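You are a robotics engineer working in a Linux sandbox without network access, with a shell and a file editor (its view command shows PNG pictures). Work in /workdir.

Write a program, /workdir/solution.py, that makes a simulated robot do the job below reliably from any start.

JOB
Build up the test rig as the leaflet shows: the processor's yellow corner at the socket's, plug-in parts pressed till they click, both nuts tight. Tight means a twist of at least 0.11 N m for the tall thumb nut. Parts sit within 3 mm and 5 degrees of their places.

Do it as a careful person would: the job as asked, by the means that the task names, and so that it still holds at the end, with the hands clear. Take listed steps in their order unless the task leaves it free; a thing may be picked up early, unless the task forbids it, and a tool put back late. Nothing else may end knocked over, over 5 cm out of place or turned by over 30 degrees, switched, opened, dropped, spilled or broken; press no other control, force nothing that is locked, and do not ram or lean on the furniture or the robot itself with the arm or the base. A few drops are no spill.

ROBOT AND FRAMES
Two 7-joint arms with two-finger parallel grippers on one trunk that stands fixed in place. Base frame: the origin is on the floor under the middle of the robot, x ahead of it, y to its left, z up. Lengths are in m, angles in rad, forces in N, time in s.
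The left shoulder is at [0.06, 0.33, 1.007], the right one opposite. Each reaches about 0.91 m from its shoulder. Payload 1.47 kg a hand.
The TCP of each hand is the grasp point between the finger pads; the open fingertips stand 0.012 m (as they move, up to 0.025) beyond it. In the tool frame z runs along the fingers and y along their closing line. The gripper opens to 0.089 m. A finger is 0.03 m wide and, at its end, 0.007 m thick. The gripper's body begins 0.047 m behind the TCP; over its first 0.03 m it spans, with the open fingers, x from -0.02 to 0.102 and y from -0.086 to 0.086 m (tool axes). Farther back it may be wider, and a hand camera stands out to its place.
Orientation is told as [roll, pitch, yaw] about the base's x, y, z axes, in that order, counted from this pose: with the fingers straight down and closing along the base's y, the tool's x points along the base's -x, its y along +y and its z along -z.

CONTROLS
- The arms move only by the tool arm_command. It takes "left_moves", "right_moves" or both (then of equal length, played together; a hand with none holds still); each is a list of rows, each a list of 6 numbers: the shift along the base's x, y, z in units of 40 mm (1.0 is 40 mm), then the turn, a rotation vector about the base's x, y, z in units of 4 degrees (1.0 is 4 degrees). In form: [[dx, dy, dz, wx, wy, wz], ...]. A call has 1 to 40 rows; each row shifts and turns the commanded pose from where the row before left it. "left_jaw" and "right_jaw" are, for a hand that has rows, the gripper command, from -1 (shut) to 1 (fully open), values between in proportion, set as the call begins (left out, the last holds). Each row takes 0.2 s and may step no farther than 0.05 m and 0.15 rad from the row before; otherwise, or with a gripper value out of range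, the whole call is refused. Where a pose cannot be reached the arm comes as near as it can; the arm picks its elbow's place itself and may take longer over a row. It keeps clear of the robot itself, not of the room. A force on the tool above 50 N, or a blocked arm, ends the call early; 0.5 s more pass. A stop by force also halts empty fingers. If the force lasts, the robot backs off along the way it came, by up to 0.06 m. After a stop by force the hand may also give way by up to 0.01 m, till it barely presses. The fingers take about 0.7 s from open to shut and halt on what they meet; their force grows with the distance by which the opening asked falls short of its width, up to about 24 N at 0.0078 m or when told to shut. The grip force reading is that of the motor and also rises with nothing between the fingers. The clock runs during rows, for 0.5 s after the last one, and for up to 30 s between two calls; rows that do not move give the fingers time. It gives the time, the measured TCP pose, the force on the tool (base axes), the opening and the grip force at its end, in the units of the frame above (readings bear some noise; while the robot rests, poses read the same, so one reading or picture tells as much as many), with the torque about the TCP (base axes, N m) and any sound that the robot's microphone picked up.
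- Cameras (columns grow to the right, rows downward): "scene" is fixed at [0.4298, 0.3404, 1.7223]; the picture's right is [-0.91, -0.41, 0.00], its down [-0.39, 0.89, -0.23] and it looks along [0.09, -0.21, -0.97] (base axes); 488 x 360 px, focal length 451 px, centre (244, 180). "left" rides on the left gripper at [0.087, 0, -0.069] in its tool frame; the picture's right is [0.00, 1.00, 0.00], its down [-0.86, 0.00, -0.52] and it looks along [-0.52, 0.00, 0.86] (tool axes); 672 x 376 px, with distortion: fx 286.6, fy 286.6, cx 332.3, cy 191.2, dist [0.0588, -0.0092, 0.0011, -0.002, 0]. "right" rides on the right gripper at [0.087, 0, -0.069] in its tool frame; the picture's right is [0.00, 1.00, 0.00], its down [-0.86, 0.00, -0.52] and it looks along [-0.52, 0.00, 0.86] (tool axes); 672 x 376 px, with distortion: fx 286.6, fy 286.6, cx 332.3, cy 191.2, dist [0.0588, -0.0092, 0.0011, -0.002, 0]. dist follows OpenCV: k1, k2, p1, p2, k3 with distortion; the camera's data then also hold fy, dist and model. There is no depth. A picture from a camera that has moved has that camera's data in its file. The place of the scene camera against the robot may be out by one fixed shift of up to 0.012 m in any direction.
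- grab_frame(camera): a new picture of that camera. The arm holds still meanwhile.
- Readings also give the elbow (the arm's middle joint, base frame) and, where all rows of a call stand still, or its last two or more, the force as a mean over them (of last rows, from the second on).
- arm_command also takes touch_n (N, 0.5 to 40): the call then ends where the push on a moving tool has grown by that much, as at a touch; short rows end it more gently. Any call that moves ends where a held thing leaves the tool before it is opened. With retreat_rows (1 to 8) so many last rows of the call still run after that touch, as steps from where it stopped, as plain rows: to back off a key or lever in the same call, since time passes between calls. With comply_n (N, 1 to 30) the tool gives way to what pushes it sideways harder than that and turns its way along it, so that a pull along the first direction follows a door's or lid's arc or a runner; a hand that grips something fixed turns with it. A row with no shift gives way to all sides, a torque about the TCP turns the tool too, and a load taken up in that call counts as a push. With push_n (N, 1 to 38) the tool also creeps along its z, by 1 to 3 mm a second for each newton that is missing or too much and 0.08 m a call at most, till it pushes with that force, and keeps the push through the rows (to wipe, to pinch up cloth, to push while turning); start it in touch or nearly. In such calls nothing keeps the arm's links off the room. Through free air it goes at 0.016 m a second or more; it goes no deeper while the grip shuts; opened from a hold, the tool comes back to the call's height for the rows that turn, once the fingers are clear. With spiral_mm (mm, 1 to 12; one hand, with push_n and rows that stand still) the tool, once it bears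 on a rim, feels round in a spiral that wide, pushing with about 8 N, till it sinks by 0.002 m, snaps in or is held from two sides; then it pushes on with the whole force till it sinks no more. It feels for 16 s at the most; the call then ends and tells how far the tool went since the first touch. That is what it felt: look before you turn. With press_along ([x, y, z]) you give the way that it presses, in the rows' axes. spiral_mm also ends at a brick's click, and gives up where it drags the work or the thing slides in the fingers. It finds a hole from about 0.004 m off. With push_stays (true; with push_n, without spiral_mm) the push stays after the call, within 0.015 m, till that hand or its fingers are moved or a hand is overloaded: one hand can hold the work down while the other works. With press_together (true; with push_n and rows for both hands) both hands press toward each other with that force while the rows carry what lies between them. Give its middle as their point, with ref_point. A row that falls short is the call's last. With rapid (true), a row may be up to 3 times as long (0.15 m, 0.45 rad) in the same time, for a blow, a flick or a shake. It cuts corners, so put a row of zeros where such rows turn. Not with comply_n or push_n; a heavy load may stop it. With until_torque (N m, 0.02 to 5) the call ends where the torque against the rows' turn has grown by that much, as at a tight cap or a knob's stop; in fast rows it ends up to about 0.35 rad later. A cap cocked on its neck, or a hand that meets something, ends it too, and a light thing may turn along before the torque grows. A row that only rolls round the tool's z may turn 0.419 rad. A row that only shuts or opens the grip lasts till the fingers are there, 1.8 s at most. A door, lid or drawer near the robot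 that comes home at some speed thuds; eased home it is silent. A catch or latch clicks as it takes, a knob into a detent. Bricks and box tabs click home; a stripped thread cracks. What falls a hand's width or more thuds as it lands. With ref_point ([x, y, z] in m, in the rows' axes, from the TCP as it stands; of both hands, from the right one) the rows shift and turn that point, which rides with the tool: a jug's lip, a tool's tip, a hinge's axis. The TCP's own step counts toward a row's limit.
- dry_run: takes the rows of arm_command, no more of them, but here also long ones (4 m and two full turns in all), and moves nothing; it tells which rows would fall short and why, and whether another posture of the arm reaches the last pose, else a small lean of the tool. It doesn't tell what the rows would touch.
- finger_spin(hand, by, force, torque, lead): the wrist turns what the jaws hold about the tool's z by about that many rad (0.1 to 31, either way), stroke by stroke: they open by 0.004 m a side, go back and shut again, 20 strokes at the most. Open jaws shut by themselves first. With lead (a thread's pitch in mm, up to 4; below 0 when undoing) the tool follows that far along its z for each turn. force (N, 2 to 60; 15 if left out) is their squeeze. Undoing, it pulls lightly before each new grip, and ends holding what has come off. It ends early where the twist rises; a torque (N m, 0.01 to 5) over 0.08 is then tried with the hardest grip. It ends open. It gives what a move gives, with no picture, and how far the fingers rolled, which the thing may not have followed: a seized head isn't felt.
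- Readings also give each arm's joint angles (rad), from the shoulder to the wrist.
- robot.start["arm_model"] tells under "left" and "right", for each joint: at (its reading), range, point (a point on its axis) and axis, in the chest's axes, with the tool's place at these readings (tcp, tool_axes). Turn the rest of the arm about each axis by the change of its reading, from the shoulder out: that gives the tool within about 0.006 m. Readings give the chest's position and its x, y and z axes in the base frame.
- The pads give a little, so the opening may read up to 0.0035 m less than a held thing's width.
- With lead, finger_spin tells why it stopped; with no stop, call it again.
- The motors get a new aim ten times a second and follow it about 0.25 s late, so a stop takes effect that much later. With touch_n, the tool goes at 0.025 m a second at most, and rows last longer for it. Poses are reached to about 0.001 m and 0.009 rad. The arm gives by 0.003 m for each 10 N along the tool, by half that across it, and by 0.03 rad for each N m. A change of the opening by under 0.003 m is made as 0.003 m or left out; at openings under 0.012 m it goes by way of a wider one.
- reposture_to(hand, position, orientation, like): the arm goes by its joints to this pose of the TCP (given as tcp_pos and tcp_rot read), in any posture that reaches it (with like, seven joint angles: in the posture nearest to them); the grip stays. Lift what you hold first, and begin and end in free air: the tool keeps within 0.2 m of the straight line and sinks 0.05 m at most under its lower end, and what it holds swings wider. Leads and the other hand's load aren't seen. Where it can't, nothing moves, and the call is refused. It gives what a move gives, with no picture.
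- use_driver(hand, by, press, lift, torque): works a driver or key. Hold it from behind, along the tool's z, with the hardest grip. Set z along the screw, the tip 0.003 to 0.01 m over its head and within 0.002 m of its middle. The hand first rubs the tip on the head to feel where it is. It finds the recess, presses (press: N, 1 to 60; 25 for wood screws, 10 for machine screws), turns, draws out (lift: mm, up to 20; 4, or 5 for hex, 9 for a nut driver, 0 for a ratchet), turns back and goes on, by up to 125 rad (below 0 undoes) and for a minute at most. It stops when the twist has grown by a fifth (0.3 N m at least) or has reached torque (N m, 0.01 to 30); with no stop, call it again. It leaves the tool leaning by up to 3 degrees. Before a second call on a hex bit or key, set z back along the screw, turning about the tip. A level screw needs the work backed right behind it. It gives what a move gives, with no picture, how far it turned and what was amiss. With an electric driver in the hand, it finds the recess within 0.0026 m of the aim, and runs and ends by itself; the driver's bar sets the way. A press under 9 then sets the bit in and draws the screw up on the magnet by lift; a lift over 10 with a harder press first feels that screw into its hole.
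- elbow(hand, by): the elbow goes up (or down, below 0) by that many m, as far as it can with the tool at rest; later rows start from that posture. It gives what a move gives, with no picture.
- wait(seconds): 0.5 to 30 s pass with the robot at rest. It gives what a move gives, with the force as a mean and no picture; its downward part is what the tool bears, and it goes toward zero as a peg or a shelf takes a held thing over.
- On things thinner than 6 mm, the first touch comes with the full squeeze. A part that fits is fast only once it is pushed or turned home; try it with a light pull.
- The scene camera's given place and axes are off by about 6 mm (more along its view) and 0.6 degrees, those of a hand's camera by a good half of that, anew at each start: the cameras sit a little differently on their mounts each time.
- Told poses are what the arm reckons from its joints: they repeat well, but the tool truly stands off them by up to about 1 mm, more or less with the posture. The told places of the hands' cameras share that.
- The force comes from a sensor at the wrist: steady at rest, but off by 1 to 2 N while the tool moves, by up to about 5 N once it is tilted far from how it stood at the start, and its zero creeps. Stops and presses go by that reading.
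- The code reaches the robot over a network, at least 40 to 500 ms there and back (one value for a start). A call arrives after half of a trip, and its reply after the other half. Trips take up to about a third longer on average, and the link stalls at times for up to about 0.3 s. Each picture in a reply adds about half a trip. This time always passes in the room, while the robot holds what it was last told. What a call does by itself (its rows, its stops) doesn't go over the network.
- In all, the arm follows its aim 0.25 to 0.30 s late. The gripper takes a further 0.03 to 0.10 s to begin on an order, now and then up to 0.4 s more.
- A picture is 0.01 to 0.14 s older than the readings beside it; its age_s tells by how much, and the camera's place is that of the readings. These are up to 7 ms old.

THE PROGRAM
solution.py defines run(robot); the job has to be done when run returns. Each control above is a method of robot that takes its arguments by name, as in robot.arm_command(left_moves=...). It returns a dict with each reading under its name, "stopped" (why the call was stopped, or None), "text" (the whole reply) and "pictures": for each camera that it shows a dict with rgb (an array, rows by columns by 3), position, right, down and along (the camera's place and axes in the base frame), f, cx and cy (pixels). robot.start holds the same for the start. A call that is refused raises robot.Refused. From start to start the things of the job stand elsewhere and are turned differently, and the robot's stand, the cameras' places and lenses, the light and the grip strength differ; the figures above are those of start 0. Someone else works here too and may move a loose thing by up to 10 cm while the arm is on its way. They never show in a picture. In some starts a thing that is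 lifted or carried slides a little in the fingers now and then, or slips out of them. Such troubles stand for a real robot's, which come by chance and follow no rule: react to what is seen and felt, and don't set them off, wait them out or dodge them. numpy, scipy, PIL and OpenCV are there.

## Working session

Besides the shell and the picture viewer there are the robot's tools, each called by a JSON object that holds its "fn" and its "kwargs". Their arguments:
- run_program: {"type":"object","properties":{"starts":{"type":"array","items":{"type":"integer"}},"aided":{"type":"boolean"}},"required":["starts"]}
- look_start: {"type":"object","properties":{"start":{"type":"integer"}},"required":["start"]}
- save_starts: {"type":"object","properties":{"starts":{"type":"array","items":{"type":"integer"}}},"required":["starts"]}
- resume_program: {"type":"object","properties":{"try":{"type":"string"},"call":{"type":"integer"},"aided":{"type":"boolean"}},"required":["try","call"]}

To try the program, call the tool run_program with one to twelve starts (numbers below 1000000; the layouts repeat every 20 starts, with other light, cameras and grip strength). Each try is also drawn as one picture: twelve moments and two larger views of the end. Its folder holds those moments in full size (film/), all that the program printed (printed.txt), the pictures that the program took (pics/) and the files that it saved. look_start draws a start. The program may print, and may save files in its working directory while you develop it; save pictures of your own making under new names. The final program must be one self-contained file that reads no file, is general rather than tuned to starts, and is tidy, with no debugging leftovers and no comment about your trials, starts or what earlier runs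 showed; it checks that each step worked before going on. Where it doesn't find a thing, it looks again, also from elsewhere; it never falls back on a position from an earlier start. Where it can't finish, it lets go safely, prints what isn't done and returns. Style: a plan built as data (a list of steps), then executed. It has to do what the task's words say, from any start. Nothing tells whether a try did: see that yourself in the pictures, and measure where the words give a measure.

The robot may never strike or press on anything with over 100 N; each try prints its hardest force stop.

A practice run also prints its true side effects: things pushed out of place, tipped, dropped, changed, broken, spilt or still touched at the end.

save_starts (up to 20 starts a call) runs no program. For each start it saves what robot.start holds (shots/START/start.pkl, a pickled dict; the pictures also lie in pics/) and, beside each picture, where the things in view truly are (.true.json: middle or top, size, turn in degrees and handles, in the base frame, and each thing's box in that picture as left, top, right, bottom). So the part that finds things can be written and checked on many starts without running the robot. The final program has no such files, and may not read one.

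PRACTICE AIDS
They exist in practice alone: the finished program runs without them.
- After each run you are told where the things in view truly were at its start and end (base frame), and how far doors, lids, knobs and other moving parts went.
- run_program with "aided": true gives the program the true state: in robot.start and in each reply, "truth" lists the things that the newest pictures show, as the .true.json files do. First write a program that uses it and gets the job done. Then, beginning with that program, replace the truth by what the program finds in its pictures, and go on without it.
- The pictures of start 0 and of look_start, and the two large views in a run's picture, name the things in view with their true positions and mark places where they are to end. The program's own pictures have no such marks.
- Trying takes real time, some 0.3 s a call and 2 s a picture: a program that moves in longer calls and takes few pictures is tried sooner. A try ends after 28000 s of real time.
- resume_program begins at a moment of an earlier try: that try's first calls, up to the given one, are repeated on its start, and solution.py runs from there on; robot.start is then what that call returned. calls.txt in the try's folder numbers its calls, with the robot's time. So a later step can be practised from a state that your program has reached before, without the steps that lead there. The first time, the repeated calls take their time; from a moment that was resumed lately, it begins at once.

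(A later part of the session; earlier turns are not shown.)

```bash
cd /workdir; cat src/j_work.py
```

```text
# ---------------------------------------------------------------- the work

ATTEMPTS = 14
NUT_TORQUE = 0.15  # N m; the twist that ends a nut's run down its thread
LAST_TORQUE = 0.19  # N m; a nut settles after the first stop, so it is drawn up once more
NUT_PITCH = 0.7
SPIN_HEIGHT = 26  # of the fingertips over a nut's seat: on its knurl, and 5.5 over the cooler
SPIN_OPENING = 26
PLUG_FORCE = 20  # N
STUCK_WEIGHT = 2.3  # N; no part weighs as much


def grips(route):
    return max(0.5, route.width - max(4, route.width / 7)) < route.arm.opening < route.width + 2


def in_tool(part, route):
    """A part's pose in a hand that has just closed on it; the pads centre and align it."""
    off = untwist(inverse(route.arm.pose) @ part.pose @ route.grip)
    return twist(off * (1, 0, 1, 0, 1, 0)) @ inverse(route.grip)


def present_route(part):
    """The grip in which a part is held now."""
    arm = part.on
    return Route(0, inverse(part.in_tool), arm.opening, min(arm.opening + 8, FULL_OPENING), arm=arm)


def is_on_stud(nut, step, rig):
    x, y, z = nut.middle - apply(rig.pose @ step.seat, nut.shape.middle)
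    return np.hypot(x, y) < 3 and abs(z) < step.lead_in - 1 and nut.pose[2, 2] > 0.97


def spinning_pose(arm, seat):
    """The pose in which the open fingers stand upright round the knurl of a nut."""
    return tool_pose(apply(seat, (0, 0, SPIN_HEIGHT + finger_reach(SPIN_OPENING))), heading(arm.pose @ FINGERS_DOWN))


class Builder(Bench):
    # ------------------------------------------------------------ planning

    def route_by_holds(self, step, part):
        """A route by the part's own holds, to the seat or into an upright stand, and the action that it ends with."""
        obstacles = [*self.besides(part), self.easel]
        if route := by_holds(part, step, self.arms, obstacles, to_seat(step, self.rig)):
            return route, self.install
        if step.store == "table":
            return by_holds(part, step, self.arms, obstacles, to_table(part.shape, at(), self.room())), self.set_down
        return None, None

    def route_to_seat(self, step, part, routes, arms):
        """The best of some pinches that leads to the seat, in one hand or by way of the other."""
        obstacles = [*self.besides(part), self.easel]
        route = by_pinches(part, routes, arms, obstacles, to_seat(step, self.rig))
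        if cost_of(route) < 4:
            return route
        onward = seatings(part, step, [arm.other for arm in arms], self.rig, obstacles)
        return min(route, by_handover(part, routes, onward, obstacles, self.easel), key=cost_of)

    def route_to_table(self, step, part, routes, arms):
        """The best of some pinches that leads to a free spot, upright if it can be, else lying."""
        obstacles, room = [*self.besides(part), self.easel], self.room()
        restings = [frame(axes=levelled(part)[:3, :3]), *Locator.FACES[2:]]
        restings = [at()] + restings if step.stands else [resting for resting in restings if resting[2, 2] < 0.5]
        if isinstance(part.on, Arm):
            restings.append(frame(axes=(FINGERS_DOWN @ part.in_tool)[:3, :3]))
        for resting in restings:
            if route := by_pinches(part, routes, arms, obstacles, to_table(part.shape, resting, room)):
                return route
        return None

    def moves_for(self, step, part):
        """The moves, as (action, route), that bring a part to its seat or at least to a better place on the table."""
        held, route = isinstance(part.on, Arm), None
        if step.fixing == "drop" and not held and len(part.misses) < 2 and (route := drag(part, step.seats(self.rig)[0], self.arms)):
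            return [(self.coax, route)]
        if step.fixing == "screw" and not held and is_on_stud(part, step, self.rig):
            routes = seatings(part, step, self.arms, self.rig, [*self.besides(part), self.easel])
            if routes:
                return [(self.return_to_nut, min(routes, key=cost_of))]
        if not held and len(part.misses) < 2:
            route, last = self.route_by_holds(step, part)
        if not route and (held or len(part.misses) < 5):
            choice = ([present_route(part)], [part.on]) if held else (pinches(part, step, self.besides(part)), self.arms)
            route, last = self.route_to_seat(step, part, *choice) if part.setbacks < 3 else None, self.install
            if not route:
                route, last = self.route_to_table(step, part, *choice), self.set_down
        if not route and held:
            raise Impasse("there is no way to move it")
        if not route:
            if part.on is None and (route := shove(part, self.arms, [*self.besides(part), self.easel])):
                return [(self.push_aside, route)]
            part.on, part.lost, part.misses = None, True, ()
            raise Trouble("it offers no grip")
        moves = [(self.hand_over, route), (last, route.onward)] if route.onward else [(last, route)]
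        return moves if held else [(self.take, route), *moves]

    # ------------------------------------------------------------ taking

    def sight(self, part, arm, wide=False):
        """Refines the pose of a part that is about to be taken, and tells whether it was seen.

        One in a pocket sits where the pocket is.
        """
        view = self.look(arm)
        if part.stray:
            self.follow(part, view)
            return True
        self.track(self.base_of(part), view, wide)
        if part.on is not None:
            tilt = 2 if part.on.shape is HOLDER else 0.05
            seen = fit([part], [view], self.besides(part), (0.7, 0.7, 0.05, tilt, tilt, 1), part.pose, reaches=(7, 4, 2))
            if seen.quality < 0.3:
                return False
            if part.on.shape is not HOLDER:
                seen.move([part])
        elif part.pose[2, 2] < 0.9:
            turn = at(*part.middle) @ turned(z=180) @ at(*-part.middle)
            as_is, about = [fit(moved([part], motion), [view], self.besides(part), (2, 2, 0.3, 0.01, 0.01, 3), reaches=(4, 2))
                            for motion in (np.eye(4), turn)]
            if about.quality > as_is.quality + 0.03:
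                part.pose = about.motion @ turn @ part.pose
        return True

    def follow(self, part, view):
        """Refines the place and heading of a stray part by one more view, unless the fingers hide it."""
        others = self.besides(part)
        if len(Edges(view, part, others, 2).points) < 65:
            return
        part.views = [*part.views, view]
        fit([part], part.views, others, (2, 2, 2, 0.01, 0.01, 4), reaches=(4, 2)).move([part])
        seen = fit([part], [view], others, (1.5, 1.5, 0.2, 0.01, 0.01, 1.5), reaches=(5, 2))
        if seen.quality < 0.25:
            part.lost = True
            raise Trouble("it is not where it was")
        seen.move([part])

    def take(self, step, part, route):
        arm, planned, tool = route.arm, Thing(part.name, part.shape, part.pose), part.pose @ route.grip
        back = unit(UP - tool[2, 1] * tool[:3, 1])  # upward, along the pads
        over = (part.vertices @ back).max() - (fingers(tool, 20)[0].vertices @ back).min()
        self.travel(arm, overhead(arm, shifted(tool, back * (over + 15))))
        arm.grip(route.opening)
        seen = False
        for height in (over + 15, over + 4, 0):
            seen |= self.sight(part, arm, wide=height > 0)
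            if not (seen or height):
                part.lose()
                raise Trouble("it is not in its place")
            if length(part.middle - planned.middle) > 8 or angle_between(part.pose, planned.pose) > 12:
                raise Trouble("it lies otherwise than planned")
            try:
                if height:
                    arm.approach(shifted(part.pose @ route.grip, back * height), back)
                else:
                    self.reach_down(part.pose @ route.grip, route, back)
                    self.lift(part, route)
            except Trouble:
                part.misses, part.lost = (*part.misses, route.grip), part.stray
                arm.grip(route.opening)
                arm.move(shifted(arm.pose, back * (over + 15)), 10)
                self.take_stock()
                raise

    @staticmethod
    def reach_down(tool, route, back):
        """Brings the open fingers round a part; for a thin one they find the ground by touch."""
        arm = route.arm
        if route.grounded:
            advance = max(0, finger_reach(route.width) - finger_reach(route.opening))
            short = arm.feel(shifted(tool, 3 * back), back=back) + 3
            if short < 4.5:
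                short = arm.feel(shifted(tool, -(2.5 + advance) * back), 2, 1, back) - 2.5
                arm.move(shifted(arm.aim, (advance + 0.1) * back))
        else:
            short = arm.feel(tool, back=back)
        note("short", short)
        if short > 2.5 + route.grounded:
            raise Trouble("the fingers met something on the way to it")

    @staticmethod
    def lift(part, route):
        arm, unloaded = route.arm, route.arm.reading("force")
        arm.grip(0)
        if not grips(route):
            raise Trouble("the fingers did not close on it")
        held, down = in_tool(part, route), arm.pose
        arm.move(raised(down, 9), 3)
        note("lifted", arm.reading("force") - unloaded)
        if unloaded[2] - arm.reading("force")[2] > STUCK_WEIGHT:
            arm.feel(down)
            raise Trouble("it did not come up")
        part.on, part.in_tool, part.stray, part.views = arm, held, False, ()

    def push_aside(self, step, part, route):
        arm, tool, way = route.arm, part.pose @ route.grip, gap(part.pose, route.target)[0]
        self.travel(arm, overhead(arm, tool))
        arm.grip(0)
        self.sight(part, arm, wide=True)
        tool, part.lost, part.stray, part.misses = part.pose @ route.grip, True, True, ()
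        arm.approach(raised(tool, 4))
        arm.feel(raised(tool, -2), 2, 1)
        arm.move(raised(arm.pose, 0.8))
        short = arm.feel(shifted(arm.aim, way), 4, back=-unit(way))
        note("pushed", length(way) - short)
        arm.move(shifted(arm.pose, -5 * unit(way) + 2 * UP))
        part.pose = shifted(part.pose, way - short * unit(way))

    def coax(self, step, part, route):
        """Draws a flat part that rides on its rim into the seat, with the fingertips on its top."""
        arm, tool, way = route.arm, part.pose @ route.grip, gap(part.pose, route.target)[0] * (1, 1, 0)
        self.travel(arm, overhead(arm, tool))
        arm.grip(0)
        part.lost, part.misses = True, (*part.misses, route.grip)
        arm.approach(raised(tool, 6))
        arm.feel(raised(tool, -3), 2, 1)
        arm.push(2.5, rows_between(arm.pose, shifted(arm.pose, way + 2 * unit(way)), 0.3))
        arm.move(raised(arm.pose, 30), 10)

    # ------------------------------------------------------------ from hand to hand

    def bring(self, part, target):
        self.travel(part.on, overhead(part.on, target @ inverse(part.in_tool), [Thing(part.name, part.shape, target)]))
        self.in_hand(part.on)

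    @staticmethod
    def come_near(arm, goal):
        """Brings the idle arm in from its own side, ending with a straight move."""
        aside = shifted(goal, (0, 90 * arm.outward, 0))
        arm.swing_to(aside if arm.reaches(aside) else goal)
        arm.move(goal)

    def measure(self, part, views):
        """Finds how a part sits in the fingers from the other hand's views, and puts it where that hand sees it."""
        arm, own = part.on, self.look(part.on)
        hand, tips = fingers(arm.pose, arm.opening), arm.pose @ at(z=finger_reach(arm.opening) - 6)
        seen = fit(hand[:2], views, [part, *hand[2:]], (1.5, 1.5, 1.5, 0.2, 0.2, 0.2), tips, reaches=(5, 3, 2))
        seen.move([part, own, *hand, *own.fingers])
        tool, tips, results = seen.motion @ arm.pose, seen.motion @ tips, []
        for shift, turn in ((0, 0), (5, 0), (0, -12), (0, 12), (0, -28), (0, 28)):
            motion = tips @ at(z=shift) @ turned(y=turn) @ inverse(tips)
            seen = fit(moved([part], motion), [*views, own], hand, (3, 1, 3, 3, 8, 3), tips, reaches=(7, 4, 2))
            results.append((seen.quality - 0.03 * bool(shift or turn), seen.motion @ motion @ part.pose))
        quality, pose = max(results, key=lambda result: result[0])
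        note("measured", quality, _d(untwist(inverse(tips) @ pose @ inverse(part.pose) @ tips)))
        if quality < 0.35:
            raise Trouble("it does not sit in the fingers as it should")
        part.pose, part.in_tool = pose, inverse(tool) @ pose

    def inspect(self, part):
        """Shows a held part to the other hand's camera, in case it has slid in the fingers."""
        arm, viewer, views = part.on, part.on.other, []
        self.travel(arm, at(430, 0, MEETING_HEIGHT) @ turned(x=-90 * arm.outward) @ FINGERS_DOWN)
        self.in_hand(arm)
        viewer.grip(FULL_OPENING)
        for tilt in (90, 35):
            tool = turned(x=-tilt * viewer.outward) @ tool_pose((0, 0, 0), 90 * viewer.outward)
            ray = (tool @ CAMERA_MOUNT)[:3, :3] @ (0, -0.2, 1) * (150 + 0.45 * length(part.shape.high - part.shape.low))
            tool = shifted(tool, part.middle - ray - (tool @ CAMERA_MOUNT)[:3, 3])
            viewer.move(tool) if views else self.come_near(viewer, tool)
            views.append(viewer.look())
        viewer.move(shifted(viewer.pose, (0, 100 * viewer.outward, 30)))
        self.measure(part, views)

    def hand_over(self, step, part, route):
        onward, taker, views = route.onward, route.onward.arm, []

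        def room(offset):
            return Hands([replace(onward, grip=onward.grip @ offset)]).gaps(Hands([present_route(part)]))[0]

        self.bring(part, route.target)
        taker.grip(onward.opening)
        waiting = part.pose @ onward.grip @ at(z=-STANDOFF)
        self.come_near(taker, waiting)
        offsets = [at(yaw=50), at(yaw=-50), at(y=50), at(y=-50), at(x=-50), at(x=50)]
        offsets = [offset for offset in offsets if taker.is_near(waiting @ offset) and room(at(z=-STANDOFF) @ offset) > 12]
        for offset in (*offsets[:2], at()):
            taker.move(waiting @ offset)
            views.append(taker.look())
        self.measure(part, views)
        note("room", room(at()))
        if room(at()) < 0:
            raise Trouble("the hands are in each other's way")
        tool = part.pose @ onward.grip
        try:
            taker.move(tool @ at(z=-45))
            if taker.feel(tool, back=-tool[:3, 2]) > 2.5:
                raise Trouble("the hands met")
            taker.grip(0)
            if not grips(onward):
                raise Trouble("the other hand did not get hold of it")
            part.on, part.in_tool = taker, in_tool(part, onward)
        finally:
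            leaving = route if part.on is taker else onward
            leaving.arm.grip(leaving.opening)
            leaving.arm.move(leaving.arm.pose @ at(z=-STANDOFF), 12)

    # ------------------------------------------------------------ putting

    def let_go(self, part, opening, base):
        arm = part.on
        self.in_hand(arm)
        arm.grip(opening)
        part.on = base
        arm.move(raised(arm.pose, 45), 15)

    def set_down(self, step, part, route):
        arm = part.on
        self.bring(part, route.target)
        goal = route.target @ inverse(part.in_tool)
        if arm.feel(raised(goal, 4)) > 8:
            self.take_stock()
            raise Trouble("the place on the table is not free")
        arm.feel(raised(goal, -4), 2, 1)
        self.let_go(part, route.release, None)
        if step.store == "table" and part.pose[2, 2] > 0.9:
            part.pose = levelled(part)
        else:
            part.lost = part.stray = True

    def install(self, step, part, route):
        arm, seat = part.on, frame(step.seat[:3, 3], (inverse(self.rig.pose) @ route.target)[:3, :3])

        def goal(height):
            return self.rig.pose @ raised(seat, height) @ inverse(part.in_tool)

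        def height():
            return arm.pose[2, 3] - goal(0)[2, 3]

        self.bring(part, self.rig.pose @ seat)
        for room in (25, 10):
            self.track(self.rig, self.look(arm), wide=True)
            arm.approach(goal(step.lead_in + room))
        self.track(self.rig, self.look(arm))
        if arm.feel(goal(step.lead_in + 4)) < 1.5:
            arm.settle(goal(step.lead_in + 4), part.in_tool[:3, 3])
        clicks = self.link.clicks
        arm.feel(goal(-3), 2.5, 1.5)
        note("touch", height(), arm.reading("force"))
        if step.fixing != "drop" and height() > step.lead_in - (3.2 if step.fixing == "screw" else 1.5):
            arm.push(8, spiral_mm=3)
            note("spiral", height())
        if step.fixing == "plug" and not self.press_home(arm, clicks):
            arm.move(raised(arm.pose, 25), 5)
            self.inspect(part)
            raise Trouble("it did not click home")
        if step.fixing == "screw":
            self.tighten(step, part, arm)
        else:
            note("pressed", height())
            self.let_go(part, route.release, self.rig)
        self.check_seat(step, part, arm, seat)

    def check_seat(self, step, part, arm, seat):
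        part.on, part.pose, part.lost, part.stray = self.rig, self.rig.pose @ seat, False, False
        if not self.is_seated(step, part, arm):
            part.lose()
            raise Trouble("it is not in its seat")

    def press_home(self, arm, clicks):
        for attempt in range(3):
            if attempt:
                arm.wiggle()
                note("wiggled")
            arm.push(PLUG_FORCE + 2 * attempt)
            if self.link.clicks > clicks:
                break
        arm.push(1.5, (STILL,) * 5)
        return self.link.clicks > clicks

    def tighten(self, step, nut, arm):
        """Spins a nut down and lets go. The hand drifts as it turns, and a twist counts only while it is clear of the cooler."""
        seat, tight = self.rig.pose @ step.seat, False
        nut.pose = seat
        nut.lose()
        for _ in range(10):
            stopped = arm.spin(11, NUT_TORQUE, NUT_PITCH)
            sunk, empty = gap(arm.pose, spinning_pose(arm, seat))[0][2], "nothing" in stopped
            note("spun", sunk)
            tight = "torque asked" in stopped and sunk < 3
            if tight or empty and sunk > -3:
                break
            if empty:
                arm.grip(SPIN_OPENING)
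            arm.feel(spinning_pose(arm, seat), 5)
        if tight:
            arm.spin(0.6, LAST_TORQUE, NUT_PITCH)
        arm.grip(SPIN_OPENING)
        arm.move(raised(arm.pose, 45), 15)
        if not tight:
            raise Trouble("it did not come tight")

    def return_to_nut(self, step, nut, route):
        """Goes on with a nut that already stands on its stud."""
        arm = route.arm
        self.travel(arm, overhead(arm, route.target @ route.grip))
        arm.grip(SPIN_OPENING)
        for height in (30, 15, 0):
            self.track(self.rig, self.look(arm), wide=height > 0)
            arm.approach(raised(spinning_pose(arm, self.rig.pose @ step.seat), height))
        self.tighten(step, nut, arm)
        self.check_seat(step, nut, arm, step.seat)

    def is_seated(self, step, part, arm):
        """Whether a part is seen in its seat. One that has not clicked is looked at from two more sides."""
        views = [self.look(arm)]
        self.track(self.rig, views[0])
        if step.fixing == "plug" and fit([part], views, self.besides(part), (0.7, 0.7, 1.5, 2, 2, 2)).quality > 0.3:
            return True
        yaw = heading(arm.pose @ FINGERS_DOWN)
        views += self.look_round(arm, part.middle[:2], (yaw + 120, yaw - 120))
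        seen = fit([part], views, self.besides(part), (2, 2, 2, 4, 4, 4), reaches=(7, 4, 2))
        note("seated", seen.quality, _d(seen.change))
        shift, tilt = (1.5, 2.3) if step.fixing == "drop" else (2.2, 3.5)
        return seen.quality > 0.35 and length(seen.change[:3]) < shift and length(seen.change[3:5]) < tilt * DEG

    # ------------------------------------------------------------ the steps

    def update(self, step, part):
        """Makes sure that it is known where the rig and a part are."""
        if isinstance(part.on, Arm):
            part.on.grip(0)
            self.in_hand(part.on)
            if part.on.opening < 0.5:
                part.lose()
        if not isinstance(part.on, Arm):
            part.setbacks = 0
        for base in (self.rig, self.base_of(part)):
            if base.lost and not base.stray and not self.find_again(base):
                if base is not part:
                    raise Trouble(f"the {base.name} cannot be found")
                part.stray = True
        if part.lost:
            self.recover(step, part)

    def recover(self, step, part):
        """Finds a lost part, which may also have fallen flat on the table, back into its pocket or into its seat."""
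        store = self.stores.get(step.store)
        homes = [(self.rig, seat) for seat in step.seats(self.rig)] + ([(store, store.pose @ step.stored)] if store else [])
        self.locate(part, [pose for _, pose in homes])
        for base, pose in homes:
            tolerances = (2, 8) if base.shape is HOLDER else (1.5, 2.5)
            if is_close(part.pose, pose, *tolerances) and (base is store or step.fixing in ("drop", "lay")):
                part.on, part.pose, part.stray = base, pose, False
        if part.stray and not store and np.abs(part.vertices - apply(levelled(part), part.shape.vertices)).max() < 2:
            part.pose, part.stray = levelled(part), False

    def carry_out(self, step):
        part = self.parts[step.name]
        for _ in range(ATTEMPTS):
            try:
                self.update(step, part)
                for action, route in self.moves_for(step, part) if part.on is not self.rig else ():
                    action(step, part, route)
            except Trouble as trouble:
                print(f"{step.name}: {trouble}")
                part.setbacks += 1
            if part.on is self.rig:
                return
        raise Impasse(f"{ATTEMPTS} attempts failed")

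    def withdraw(self, step):
        """Lays the step's part down if it is still held, and takes both hands away."""
        part = self.parts[step.name]
        if isinstance(part.on, Arm):
            arm, held = part.on, present_route(part)
            if route := self.route_to_table(step, part, [held], [arm]):
                self.bring(part, route.target)
            arm.feel(raised(arm.pose, TABLE_Z - arm.pose[2, 3]), step=10)
            self.let_go(part, held.opening, None)
        for arm in self.arms:
            self.park(arm)


def run(robot):
    builder, step = Builder(robot), PLAN[0]
    try:
        builder.get_bearings()
        for step in PLAN:
            builder.carry_out(step)
    except (Trouble, Impasse) as reason:
        undone = [later.name for later in PLAN if builder.parts[later.name].on is not builder.rig]
        print(f"Stopped at the {step.name}: {reason}. Not done: {', '.join(undone)}.")
    try:
        builder.withdraw(step)
    except Trouble as trouble:
        print(f"The hands could not be taken away: {trouble}.")
```

```bash
cd /workdir; cat src/i_bench.py src/g_plan.py
```

```text
# ---------------------------------------------------------------- what is where

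FIRST_LOOKS = ((500, 50), (350, 50), (650, 50), (500, 250))  # where the rig is looked for
GRID = np.array([(x, y, 0) for x in range(-150, 151, 10) for y in range(-140, 141, 10)], float)


def outlook(arm, place):
    """A pose from which the arm's camera looks down on a place on the table."""
    way = np.r_[place, TABLE_Z] - arm.kinematics.shoulder
    for nearer in (0, 0.1, 0.2, 0.3):
        for lean in (31, 15, 0, -15):
            tool = tool_pose((0, 0, 0), 180 + np.arctan2(way[1], way[0]) / DEG / 2, lean)
            camera = tool @ CAMERA_MOUNT
            tool = shifted(tool, np.r_[place - nearer * way[:2], TABLE_Z] - 400 * camera[:3, 2] - camera[:3, 3])
            if arm.reaches(tool):
                return tool
    raise Trouble("a place on the table cannot be looked at")


def levelled(thing):
    """The pose in which a thing would lie flat on the table."""
    up = thing.pose[2, :3]
    axis = np.round(up / np.abs(up).max() / 1.999)
    pose = thing.pose @ frame(axes=rotation(np.cross(axis, up)))
    return on_table(thing.shape, shifted(pose, thing.middle - apply(pose, thing.shape.middle)))


def calibrate(arm, rig, views, with_fingers):
    """Finds how a camera sits on its hand, from views of the rig and, once that is roughly known, of its fingers."""
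    reaches = (3, 2) if with_fingers else (16, 8, 4, 2)
    on_rig, on_fingers = [], []
    for view in views:
        view.pose, whole_hand = view.tool @ arm.mount, view.fingers
        on_rig.append(fit([rig], [view], [], (6, 6, 6, 1, 1, 2), rig.pose, reaches))
        view.fingers = whole_hand[2:]
        on_fingers.append(fit(whole_hand[:2], [view], [rig], (2, 2, 2, 0.3, 0.3, 0.3), view.tool, (5, 3, 2)))
        view.fingers = whole_hand
    if min(seen.quality for seen in on_rig) < 0.5:
        raise Trouble("the rig is not where it was seen")

    def misfit(seen, motion, about):
        weights = np.linalg.cholesky(seen.information + 1e-6 * np.eye(6)).T
        return weights @ (untwist(inverse(about) @ motion @ about) - seen.change)

    def residuals(unknown):
        mount, (x, y, z, yaw), slack = arm.mount @ twist(unknown[:6]), unknown[6:10], unknown[10:].reshape(-1, 6)
        rig_motion = rig.pose @ at(x, y, z, yaw) @ inverse(rig.pose)
        terms = [unknown[:6] / (5, 5, 5, 0.01, 0.01, 0.01), [z / 0.5], *slack / (0.15, 0.15, 0.15, 1e-3, 1e-3, 1e-3)]
        for view, rig_seen, fingers_seen, error in zip(views, on_rig, on_fingers, slack):
            terms.append(misfit(rig_seen, view.pose @ inverse(view.tool @ twist(error) @ mount) @ rig_motion, rig.pose))
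            if with_fingers:
                terms.append(np.arcsinh(0.3 * misfit(fingers_seen, view.pose @ inverse(view.tool @ mount), view.tool)))
        return np.concatenate(terms)

    unknown = least_squares(residuals, np.zeros(10 + 6 * len(views)), x_scale="jac").x
    arm.mount = arm.mount @ twist(unknown[:6])
    rig.pose = rig.pose @ at(*unknown[6:8], 0, unknown[9])


class Bench:
    """Both arms, and the things on the table as they were last seen."""

    def __init__(self, robot):
        self.link = Link(robot)
        left, right = self.arms = [Arm(self.link, side) for side in ("left", "right")]
        left.other, right.other = right, left
        self.rig, *pads = [Thing(name, shape, at(z=TABLE_Z), lost=True)
                           for name, shape in (("rig", RIG), ("tray", TRAY), ("holder", HOLDER))]
        self.stores, self.parts = {pad.name: pad for pad in pads}, {}
        for step in PLAN:
            store = self.stores.get(step.store)
            pose = store.pose @ step.stored if store else on_table(step.shape, step.stored)
            self.parts[step.name] = Thing(step.name, step.shape, pose, store, lost=not store)
        self.things = [self.rig, *pads, *self.parts.values()]
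        self.easel = self.table_corner = None
        self.overviews = []

    def base_of(self, thing):
        return self.base_of(thing.on) if isinstance(thing.on, Thing) else thing

    def group(self, base):
        return [thing for thing in self.things if self.base_of(thing) is base and (thing is base or not thing.lost)]

    def besides(self, *things):
        return [thing for thing in self.things if thing not in things and not (thing.lost or self.base_of(thing).lost)]

    def held_by(self, arm):
        return [thing for thing in self.things if thing.on is arm]

    # ------------------------------------------------------------ getting about

    def rise(self, arm, extra=0.0):
        goal = overhead(arm, raised(arm.pose, extra), moved(self.in_hand(arm), at(z=extra)))
        if goal[2, 3] - arm.pose[2, 3] > 8:
            try:
                arm.move(goal)
            except Shortfall:
                arm.move(shifted(goal, 60 * unit((450, 200 * arm.outward, goal[2, 3]) - goal[:3, 3])))

    def in_hand(self, arm):
        """What an arm holds, with its pose brought up to date."""
        held = self.held_by(arm)
        for thing in held:
            thing.pose = arm.pose @ thing.in_tool
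        return held

    def park(self, arm):
        if length(gap(arm.pose, arm.parking)[0]) > 30:
            self.rise(arm)
            arm.swing_to(arm.parking)

    def travel(self, arm, goal):
        """Goes to a high pose, over everything, with the other arm out of the way."""
        self.park(arm.other)
        self.rise(arm)
        sag = arm.sag(goal)
        if sag > 8 and arm.reaches(raised(goal, sag)):
            self.rise(arm, sag)
            arm.swing_to(raised(goal, sag))
            arm.move(goal)
        else:
            arm.swing_to(goal)

    def look(self, arm):
        self.in_hand(arm)
        return arm.look()

    # ------------------------------------------------------------ finding things

    def overview(self, arm, places):
        views = []
        for place in places:
            self.travel(arm, outlook(arm, np.array(place, float)))
            if arm.opening > 30 and not self.held_by(arm):
                arm.grip(20)
            views.append(self.look(arm))
        return views

    def survey(self):
        x, y = self.rig.middle[:2]
        self.overviews = [view for arm in self.arms
                          for view in self.overview(arm, [(x + ahead, y + 130 * arm.outward) for ahead in (-110, 110)])]

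    def look_round(self, arm, place, yaws=(90, 180, 270, 0)):
        """Close views of a place on the table from several sides."""
        views, inward = [], unit(np.array([450, 150 * arm.outward]) - place)
        for yaw in yaws:
            for nearer in (0, 40, 80, 120):
                pose = carried(tool_pose((*(place + nearer * inward), TABLE_Z), yaw))
                if arm.reaches(pose) and clearance(pose, 20, [self.easel]) > 0:
                    self.travel(arm, pose)
                    if arm.opening > 45:
                        arm.grip(20)
                    views.append(self.look(arm))
                    break
        return views

    def nearest_arm(self, place):
        return min(self.arms, key=lambda arm: length(place - arm.kinematics.shoulder[:2]))

    def find(self, base, views, within=np.inf):
        """Searches views for a thing that lies on the table, with all that it bears."""
        group, others = self.group(base), self.besides(*self.group(base))
        origin = at(*base.middle[:2], TABLE_Z)
        allowed = np.linalg.norm(CELLS - base.middle[:2], axis=2) < within
        score, found = search(moved(group, inverse(origin)), views, others, allowed)
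        if score > 0.15 and base.lost or score > 0.3 and length(gap(origin, found)[0]) > 8:
            for thing in group:
                thing.pose = found @ inverse(origin) @ thing.pose
            base.lost = False
        return not base.lost

    def find_again(self, base):
        """Looks round the place where a thing was, then over the whole table."""
        place = base.middle[:2]
        if place.any() and self.find(base, self.overview(self.nearest_arm(place), [place - (80, 0), place + (40, 0)]), 180):
            return True
        self.survey()
        return self.find(base, self.overviews)

    def take_stock(self):
        """Looks over the table for things that have been moved."""
        self.survey()
        for thing in self.besides():
            if thing.on is None and not thing.stray:
                self.find(thing, self.overviews, 130)

    def locator(self, part, place, homes):
        """Looks round a place, with the other arm too if the nearer one gets few views."""
        arm = self.nearest_arm(place)
        views = self.look_round(arm, place)
        if len(views) < 3:
            views += self.look_round(arm.other, place)
        return Locator(part.shape, views, self.besides(part), self.table_corner, homes) if len(views) > 1 else None

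    def locate(self, part, homes):
        """Finds a part wherever and however it lies: near its last place, else farther and farther off."""
        last = part.middle[:2]
        tiles = [self.rig.middle[:2] + (x, y) for x in (-130, 80) for y in (-200, 0, 200, 380)]
        for place in (last, *sorted(tiles, key=lambda tile: length(tile - last))):
            if not (locator := self.locator(part, place, homes)):
                continue
            seen = locator.find(shifted(part.pose, (*(place - last), 0)))
            middle = apply(seen.pose, part.shape.middle)[:2]
            if seen.quality > 0.42 and length(middle - place) > 30:
                locator = self.locator(part, middle, homes) or locator
                seen = max(locator.refine(seen.pose), locator.find(seen.pose))
            if seen.quality > 0.5:
                part.pose = max(seen.pose, on_table(part.shape, seen.pose), key=lambda pose: pose[2, 3])
                part.views, part.lost, part.stray = locator.views, False, True
                return
        raise Impasse("it cannot be found")

    def get_bearings(self):
        """Finds the rig, calibrates both cameras over it and finds everything else."""
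        left = self.arms[0]
        for place in FIRST_LOOKS:
            view, = self.overview(left, [place])
            left.even_out(view, GRID + (*place, TABLE_Z), 80)
            if self.find(self.rig, [view]):
                break
        else:
            raise Trouble("the rig cannot be found")
        border = GRID[(np.abs(GRID) > (130, 115, 1)).any(1)]
        for arm in self.arms:
            view, = self.overview(arm, [self.rig.middle[:2]])
            arm.even_out(view, apply(self.rig.pose, border), 55)
            views = []
            for yaw, opening in ((90, FULL_OPENING), (180, 60), (-90, 30)):
                poses = [tool_pose(apply(self.rig.pose, (-back, 0, 145)), yaw) for back in (0, 40, 80)]
                for pose in [pose for pose in poses if arm.reaches(pose)][:1]:
                    self.travel(arm, pose)
                    arm.grip(opening)
                    views.append(self.look(arm))
            for with_fingers in (False, True):
                calibrate(arm, self.rig, views, with_fingers)
        self.survey()
        behind = np.linalg.norm(CELLS - self.rig.middle[:2] - (250, 0), axis=2) < 120
        (_, foot), = sightings([Thing("leaflet", LEAFLET_FOOT, at())], self.overviews, range(-8, 9, 2), 1, behind)
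        self.easel = Thing("easel", EASEL, foot)
        self.table_corner = self.rig.middle[:2] - (225, 310)
        for thing in self.things:
            if thing.lost:
                self.find(thing, self.overviews)

    def track(self, base, view, wide=False):
        """Refines the pose of a thing that lies on the table, with all that it bears."""
        group = self.group(base)
        Fit(levelled(base) @ inverse(base.pose), *[None] * 4).move(group)
        large = len(group) > 1 or base is self.rig
        spread = (4, 4, 0.7, 0.15, 0.15, 2) if large else (4, 4, 0.3, 0.01, 0.01, 5)
        seen = fit(group, [view], self.besides(*group), spread, reaches=(12, 5, 2) if wide else (5, 2))
        if seen.quality < 0.3:
            base.lost = True
            raise Trouble(f"the {base.name} is not where it was")
        seen.move(group)

    def room(self):
        """How far the bare table reaches round each cell."""
        seen, covered = mosaic(self.overviews, 0)
        bare = np.uint8(covered & (np.abs(sharpened(seen)) < (0.06, 0.08, 0.08)).all(-1))
        for thing in (*self.besides(), self.easel):
            corners = (thing.vertices[:, :2] - AREA[0]) / CELL
            cv2.fillConvexPoly(bare, cv2.convexHull(np.int32(corners[:, ::-1])), 0)
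        return cv2.distanceTransform(np.pad(bare, 1), cv2.DIST_L2, 5)[1:-1, 1:-1] * CELL


# ---------------------------------------------------------------- the plan


@dataclass
class Hold:
    """Two faces to close on. In `frame` they lie across y and span x to either side and z from floor to top."""
    frame: np.ndarray
    width: float
    half: float
    floor: float
    top: float

    def pointing(self, flip, lean):
        """The pose of fingertips that point at the middle of the hold."""
        return self.frame @ tool_pose((0, 0, (self.floor + self.top) / 2), flip, lean)


def holds(turns, width, half, floor, top, x=0.0, y=0.0):
    return [Hold(at(x, y, 0, turn), width, half, floor, top) for turn in turns]


@dataclass
class Step:
    """One part of the leaflet: where it is kept, how it is held, where it goes and how it is fixed there."""
    name: str
    shape: Shape
    store: str  # "table", "tray" or "holder"
    stored: np.ndarray  # its pose there
    holds: list
    seat: np.ndarray  # in the rig's frame
    fixing: str  # "lay", "drop", "screw" or "plug"
    lead_in: float  # the height over the seat at which it meets its rim, stud or slot
    period: int = 360  # it fits as well when turned by this many degrees
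    button_on_top: bool = False

    @property
    def stands(self):
        """Whether the part can be set down upright on the table."""
        return self.store == "table" or self.fixing == "drop"

    def seats(self, rig):
        """The poses in which the part may end."""
        return [rig.pose @ self.seat @ at(yaw=yaw) for yaw in range(0, 360, self.period)]


PLAN = [
    Step("long heat sink", LONG_SINK, "table", turned(y=90),
         holds([0], 48.2, 5.9, 4, 18) + holds([90], 11.8, 24, 5, 18), at(15, 12, 20.5), "plug", 2.3, 180),
    Step("square heat sink", SQUARE_SINK, "table", at(), holds([0, 90], 28, 14, 5, 14.8), at(55, -22, 20.5), "plug", 2.3, 90),
    Step("processor", PROCESSOR, "tray", at(0, 0, 18), holds([0, 90], 40.3, 20, -0.6, 4.6), at(-36, 12, 22.4), "drop", 5),
    Step("cooler", COOLER, "table", at(), holds([90], 55, 27, 10, 23.7), at(-36, 12, 27.4), "lay", 11.6, 180),
    Step("first thumb nut", NUT, "tray", at(*PEGS[0], 8), holds([0, 45, 90, 135], 17.8, 4, 23.5, 32.7),
         at(-36, 54, 30.6), "screw", 8.4, 45),
    Step("second thumb nut", NUT, "tray", at(*PEGS[1], 8), holds([0, 45, 90, 135], 17.8, 4, 23.5, 32.7),
         at(-36, -30, 30.6), "screw", 8.4, 45),
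    Step("fan", FAN, "table", at(), holds([0, 90], 50, 22, 4.8, 11.5), at(-36, 12, 48), "plug", 3.1, 90),
    Step("first memory module", MEMORY, "holder", at(21.9, 0, 8), holds([90], 5.7, 30, 14, 34),
         at(-30, -62, 20.9, 90), "plug", 5),
    Step("second memory module", MEMORY, "holder", at(-20.1, 0, 8), holds([90], 5.7, 30, 14, 34),
         at(-30, -84, 20.9, 90), "plug", 5),
    Step("clock module", CLOCK, "holder", at(-70.2, -37, 8), holds([90], 5.2, 8, 12, 32, x=-1.8),
         at(-96, -36, 20.8), "plug", 6),
    Step("code display", DISPLAY, "holder", at(-70.2, 43, 8), holds([90], 5.8, 9.7, 13, 29.4, x=-2.05),
         at(-96, 3, 20.8), "plug", 6),
    Step("start module", STARTER, "holder", at(-120.2, -37, 8), holds([0, 90], 13.9, 7, 9.5, 19.4),
         at(-96, 38, 20.8), "plug", 6, 180, button_on_top=True),
    Step("beeper", BEEPER, "holder", at(-120.2, 43, 8), holds([15, 105], 13.2, 3, 9.5, 21.3),  # on its flats
         at(-96, 72, 20.8), "plug", 6, 180),
    Step("graphics card", GRAPHICS, "holder", at(120, 6, 8),  # its second hold lies between its two neighbours there
         holds([90], 12.6, 30, 35, 60, x=-5.5, y=-2) + holds([90], 12.6, 12, 45, 60, x=-5.5, y=-23),
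         at(99, 18, 21), "plug", 6.9),
    Step("network card", NETWORK, "holder", at(68.1, 38, 8), holds([90], 2.7, 12, 20, 50, x=-0.55, y=-10),
         at(60, 54, 21), "plug", 6.9),
    Step("flash drive", FLASH, "holder", at(68.1, -47, 8), holds([90], 4.6, 10.7, 55, 80),
         at(66, -73, 20.9), "plug", 5),
]
```

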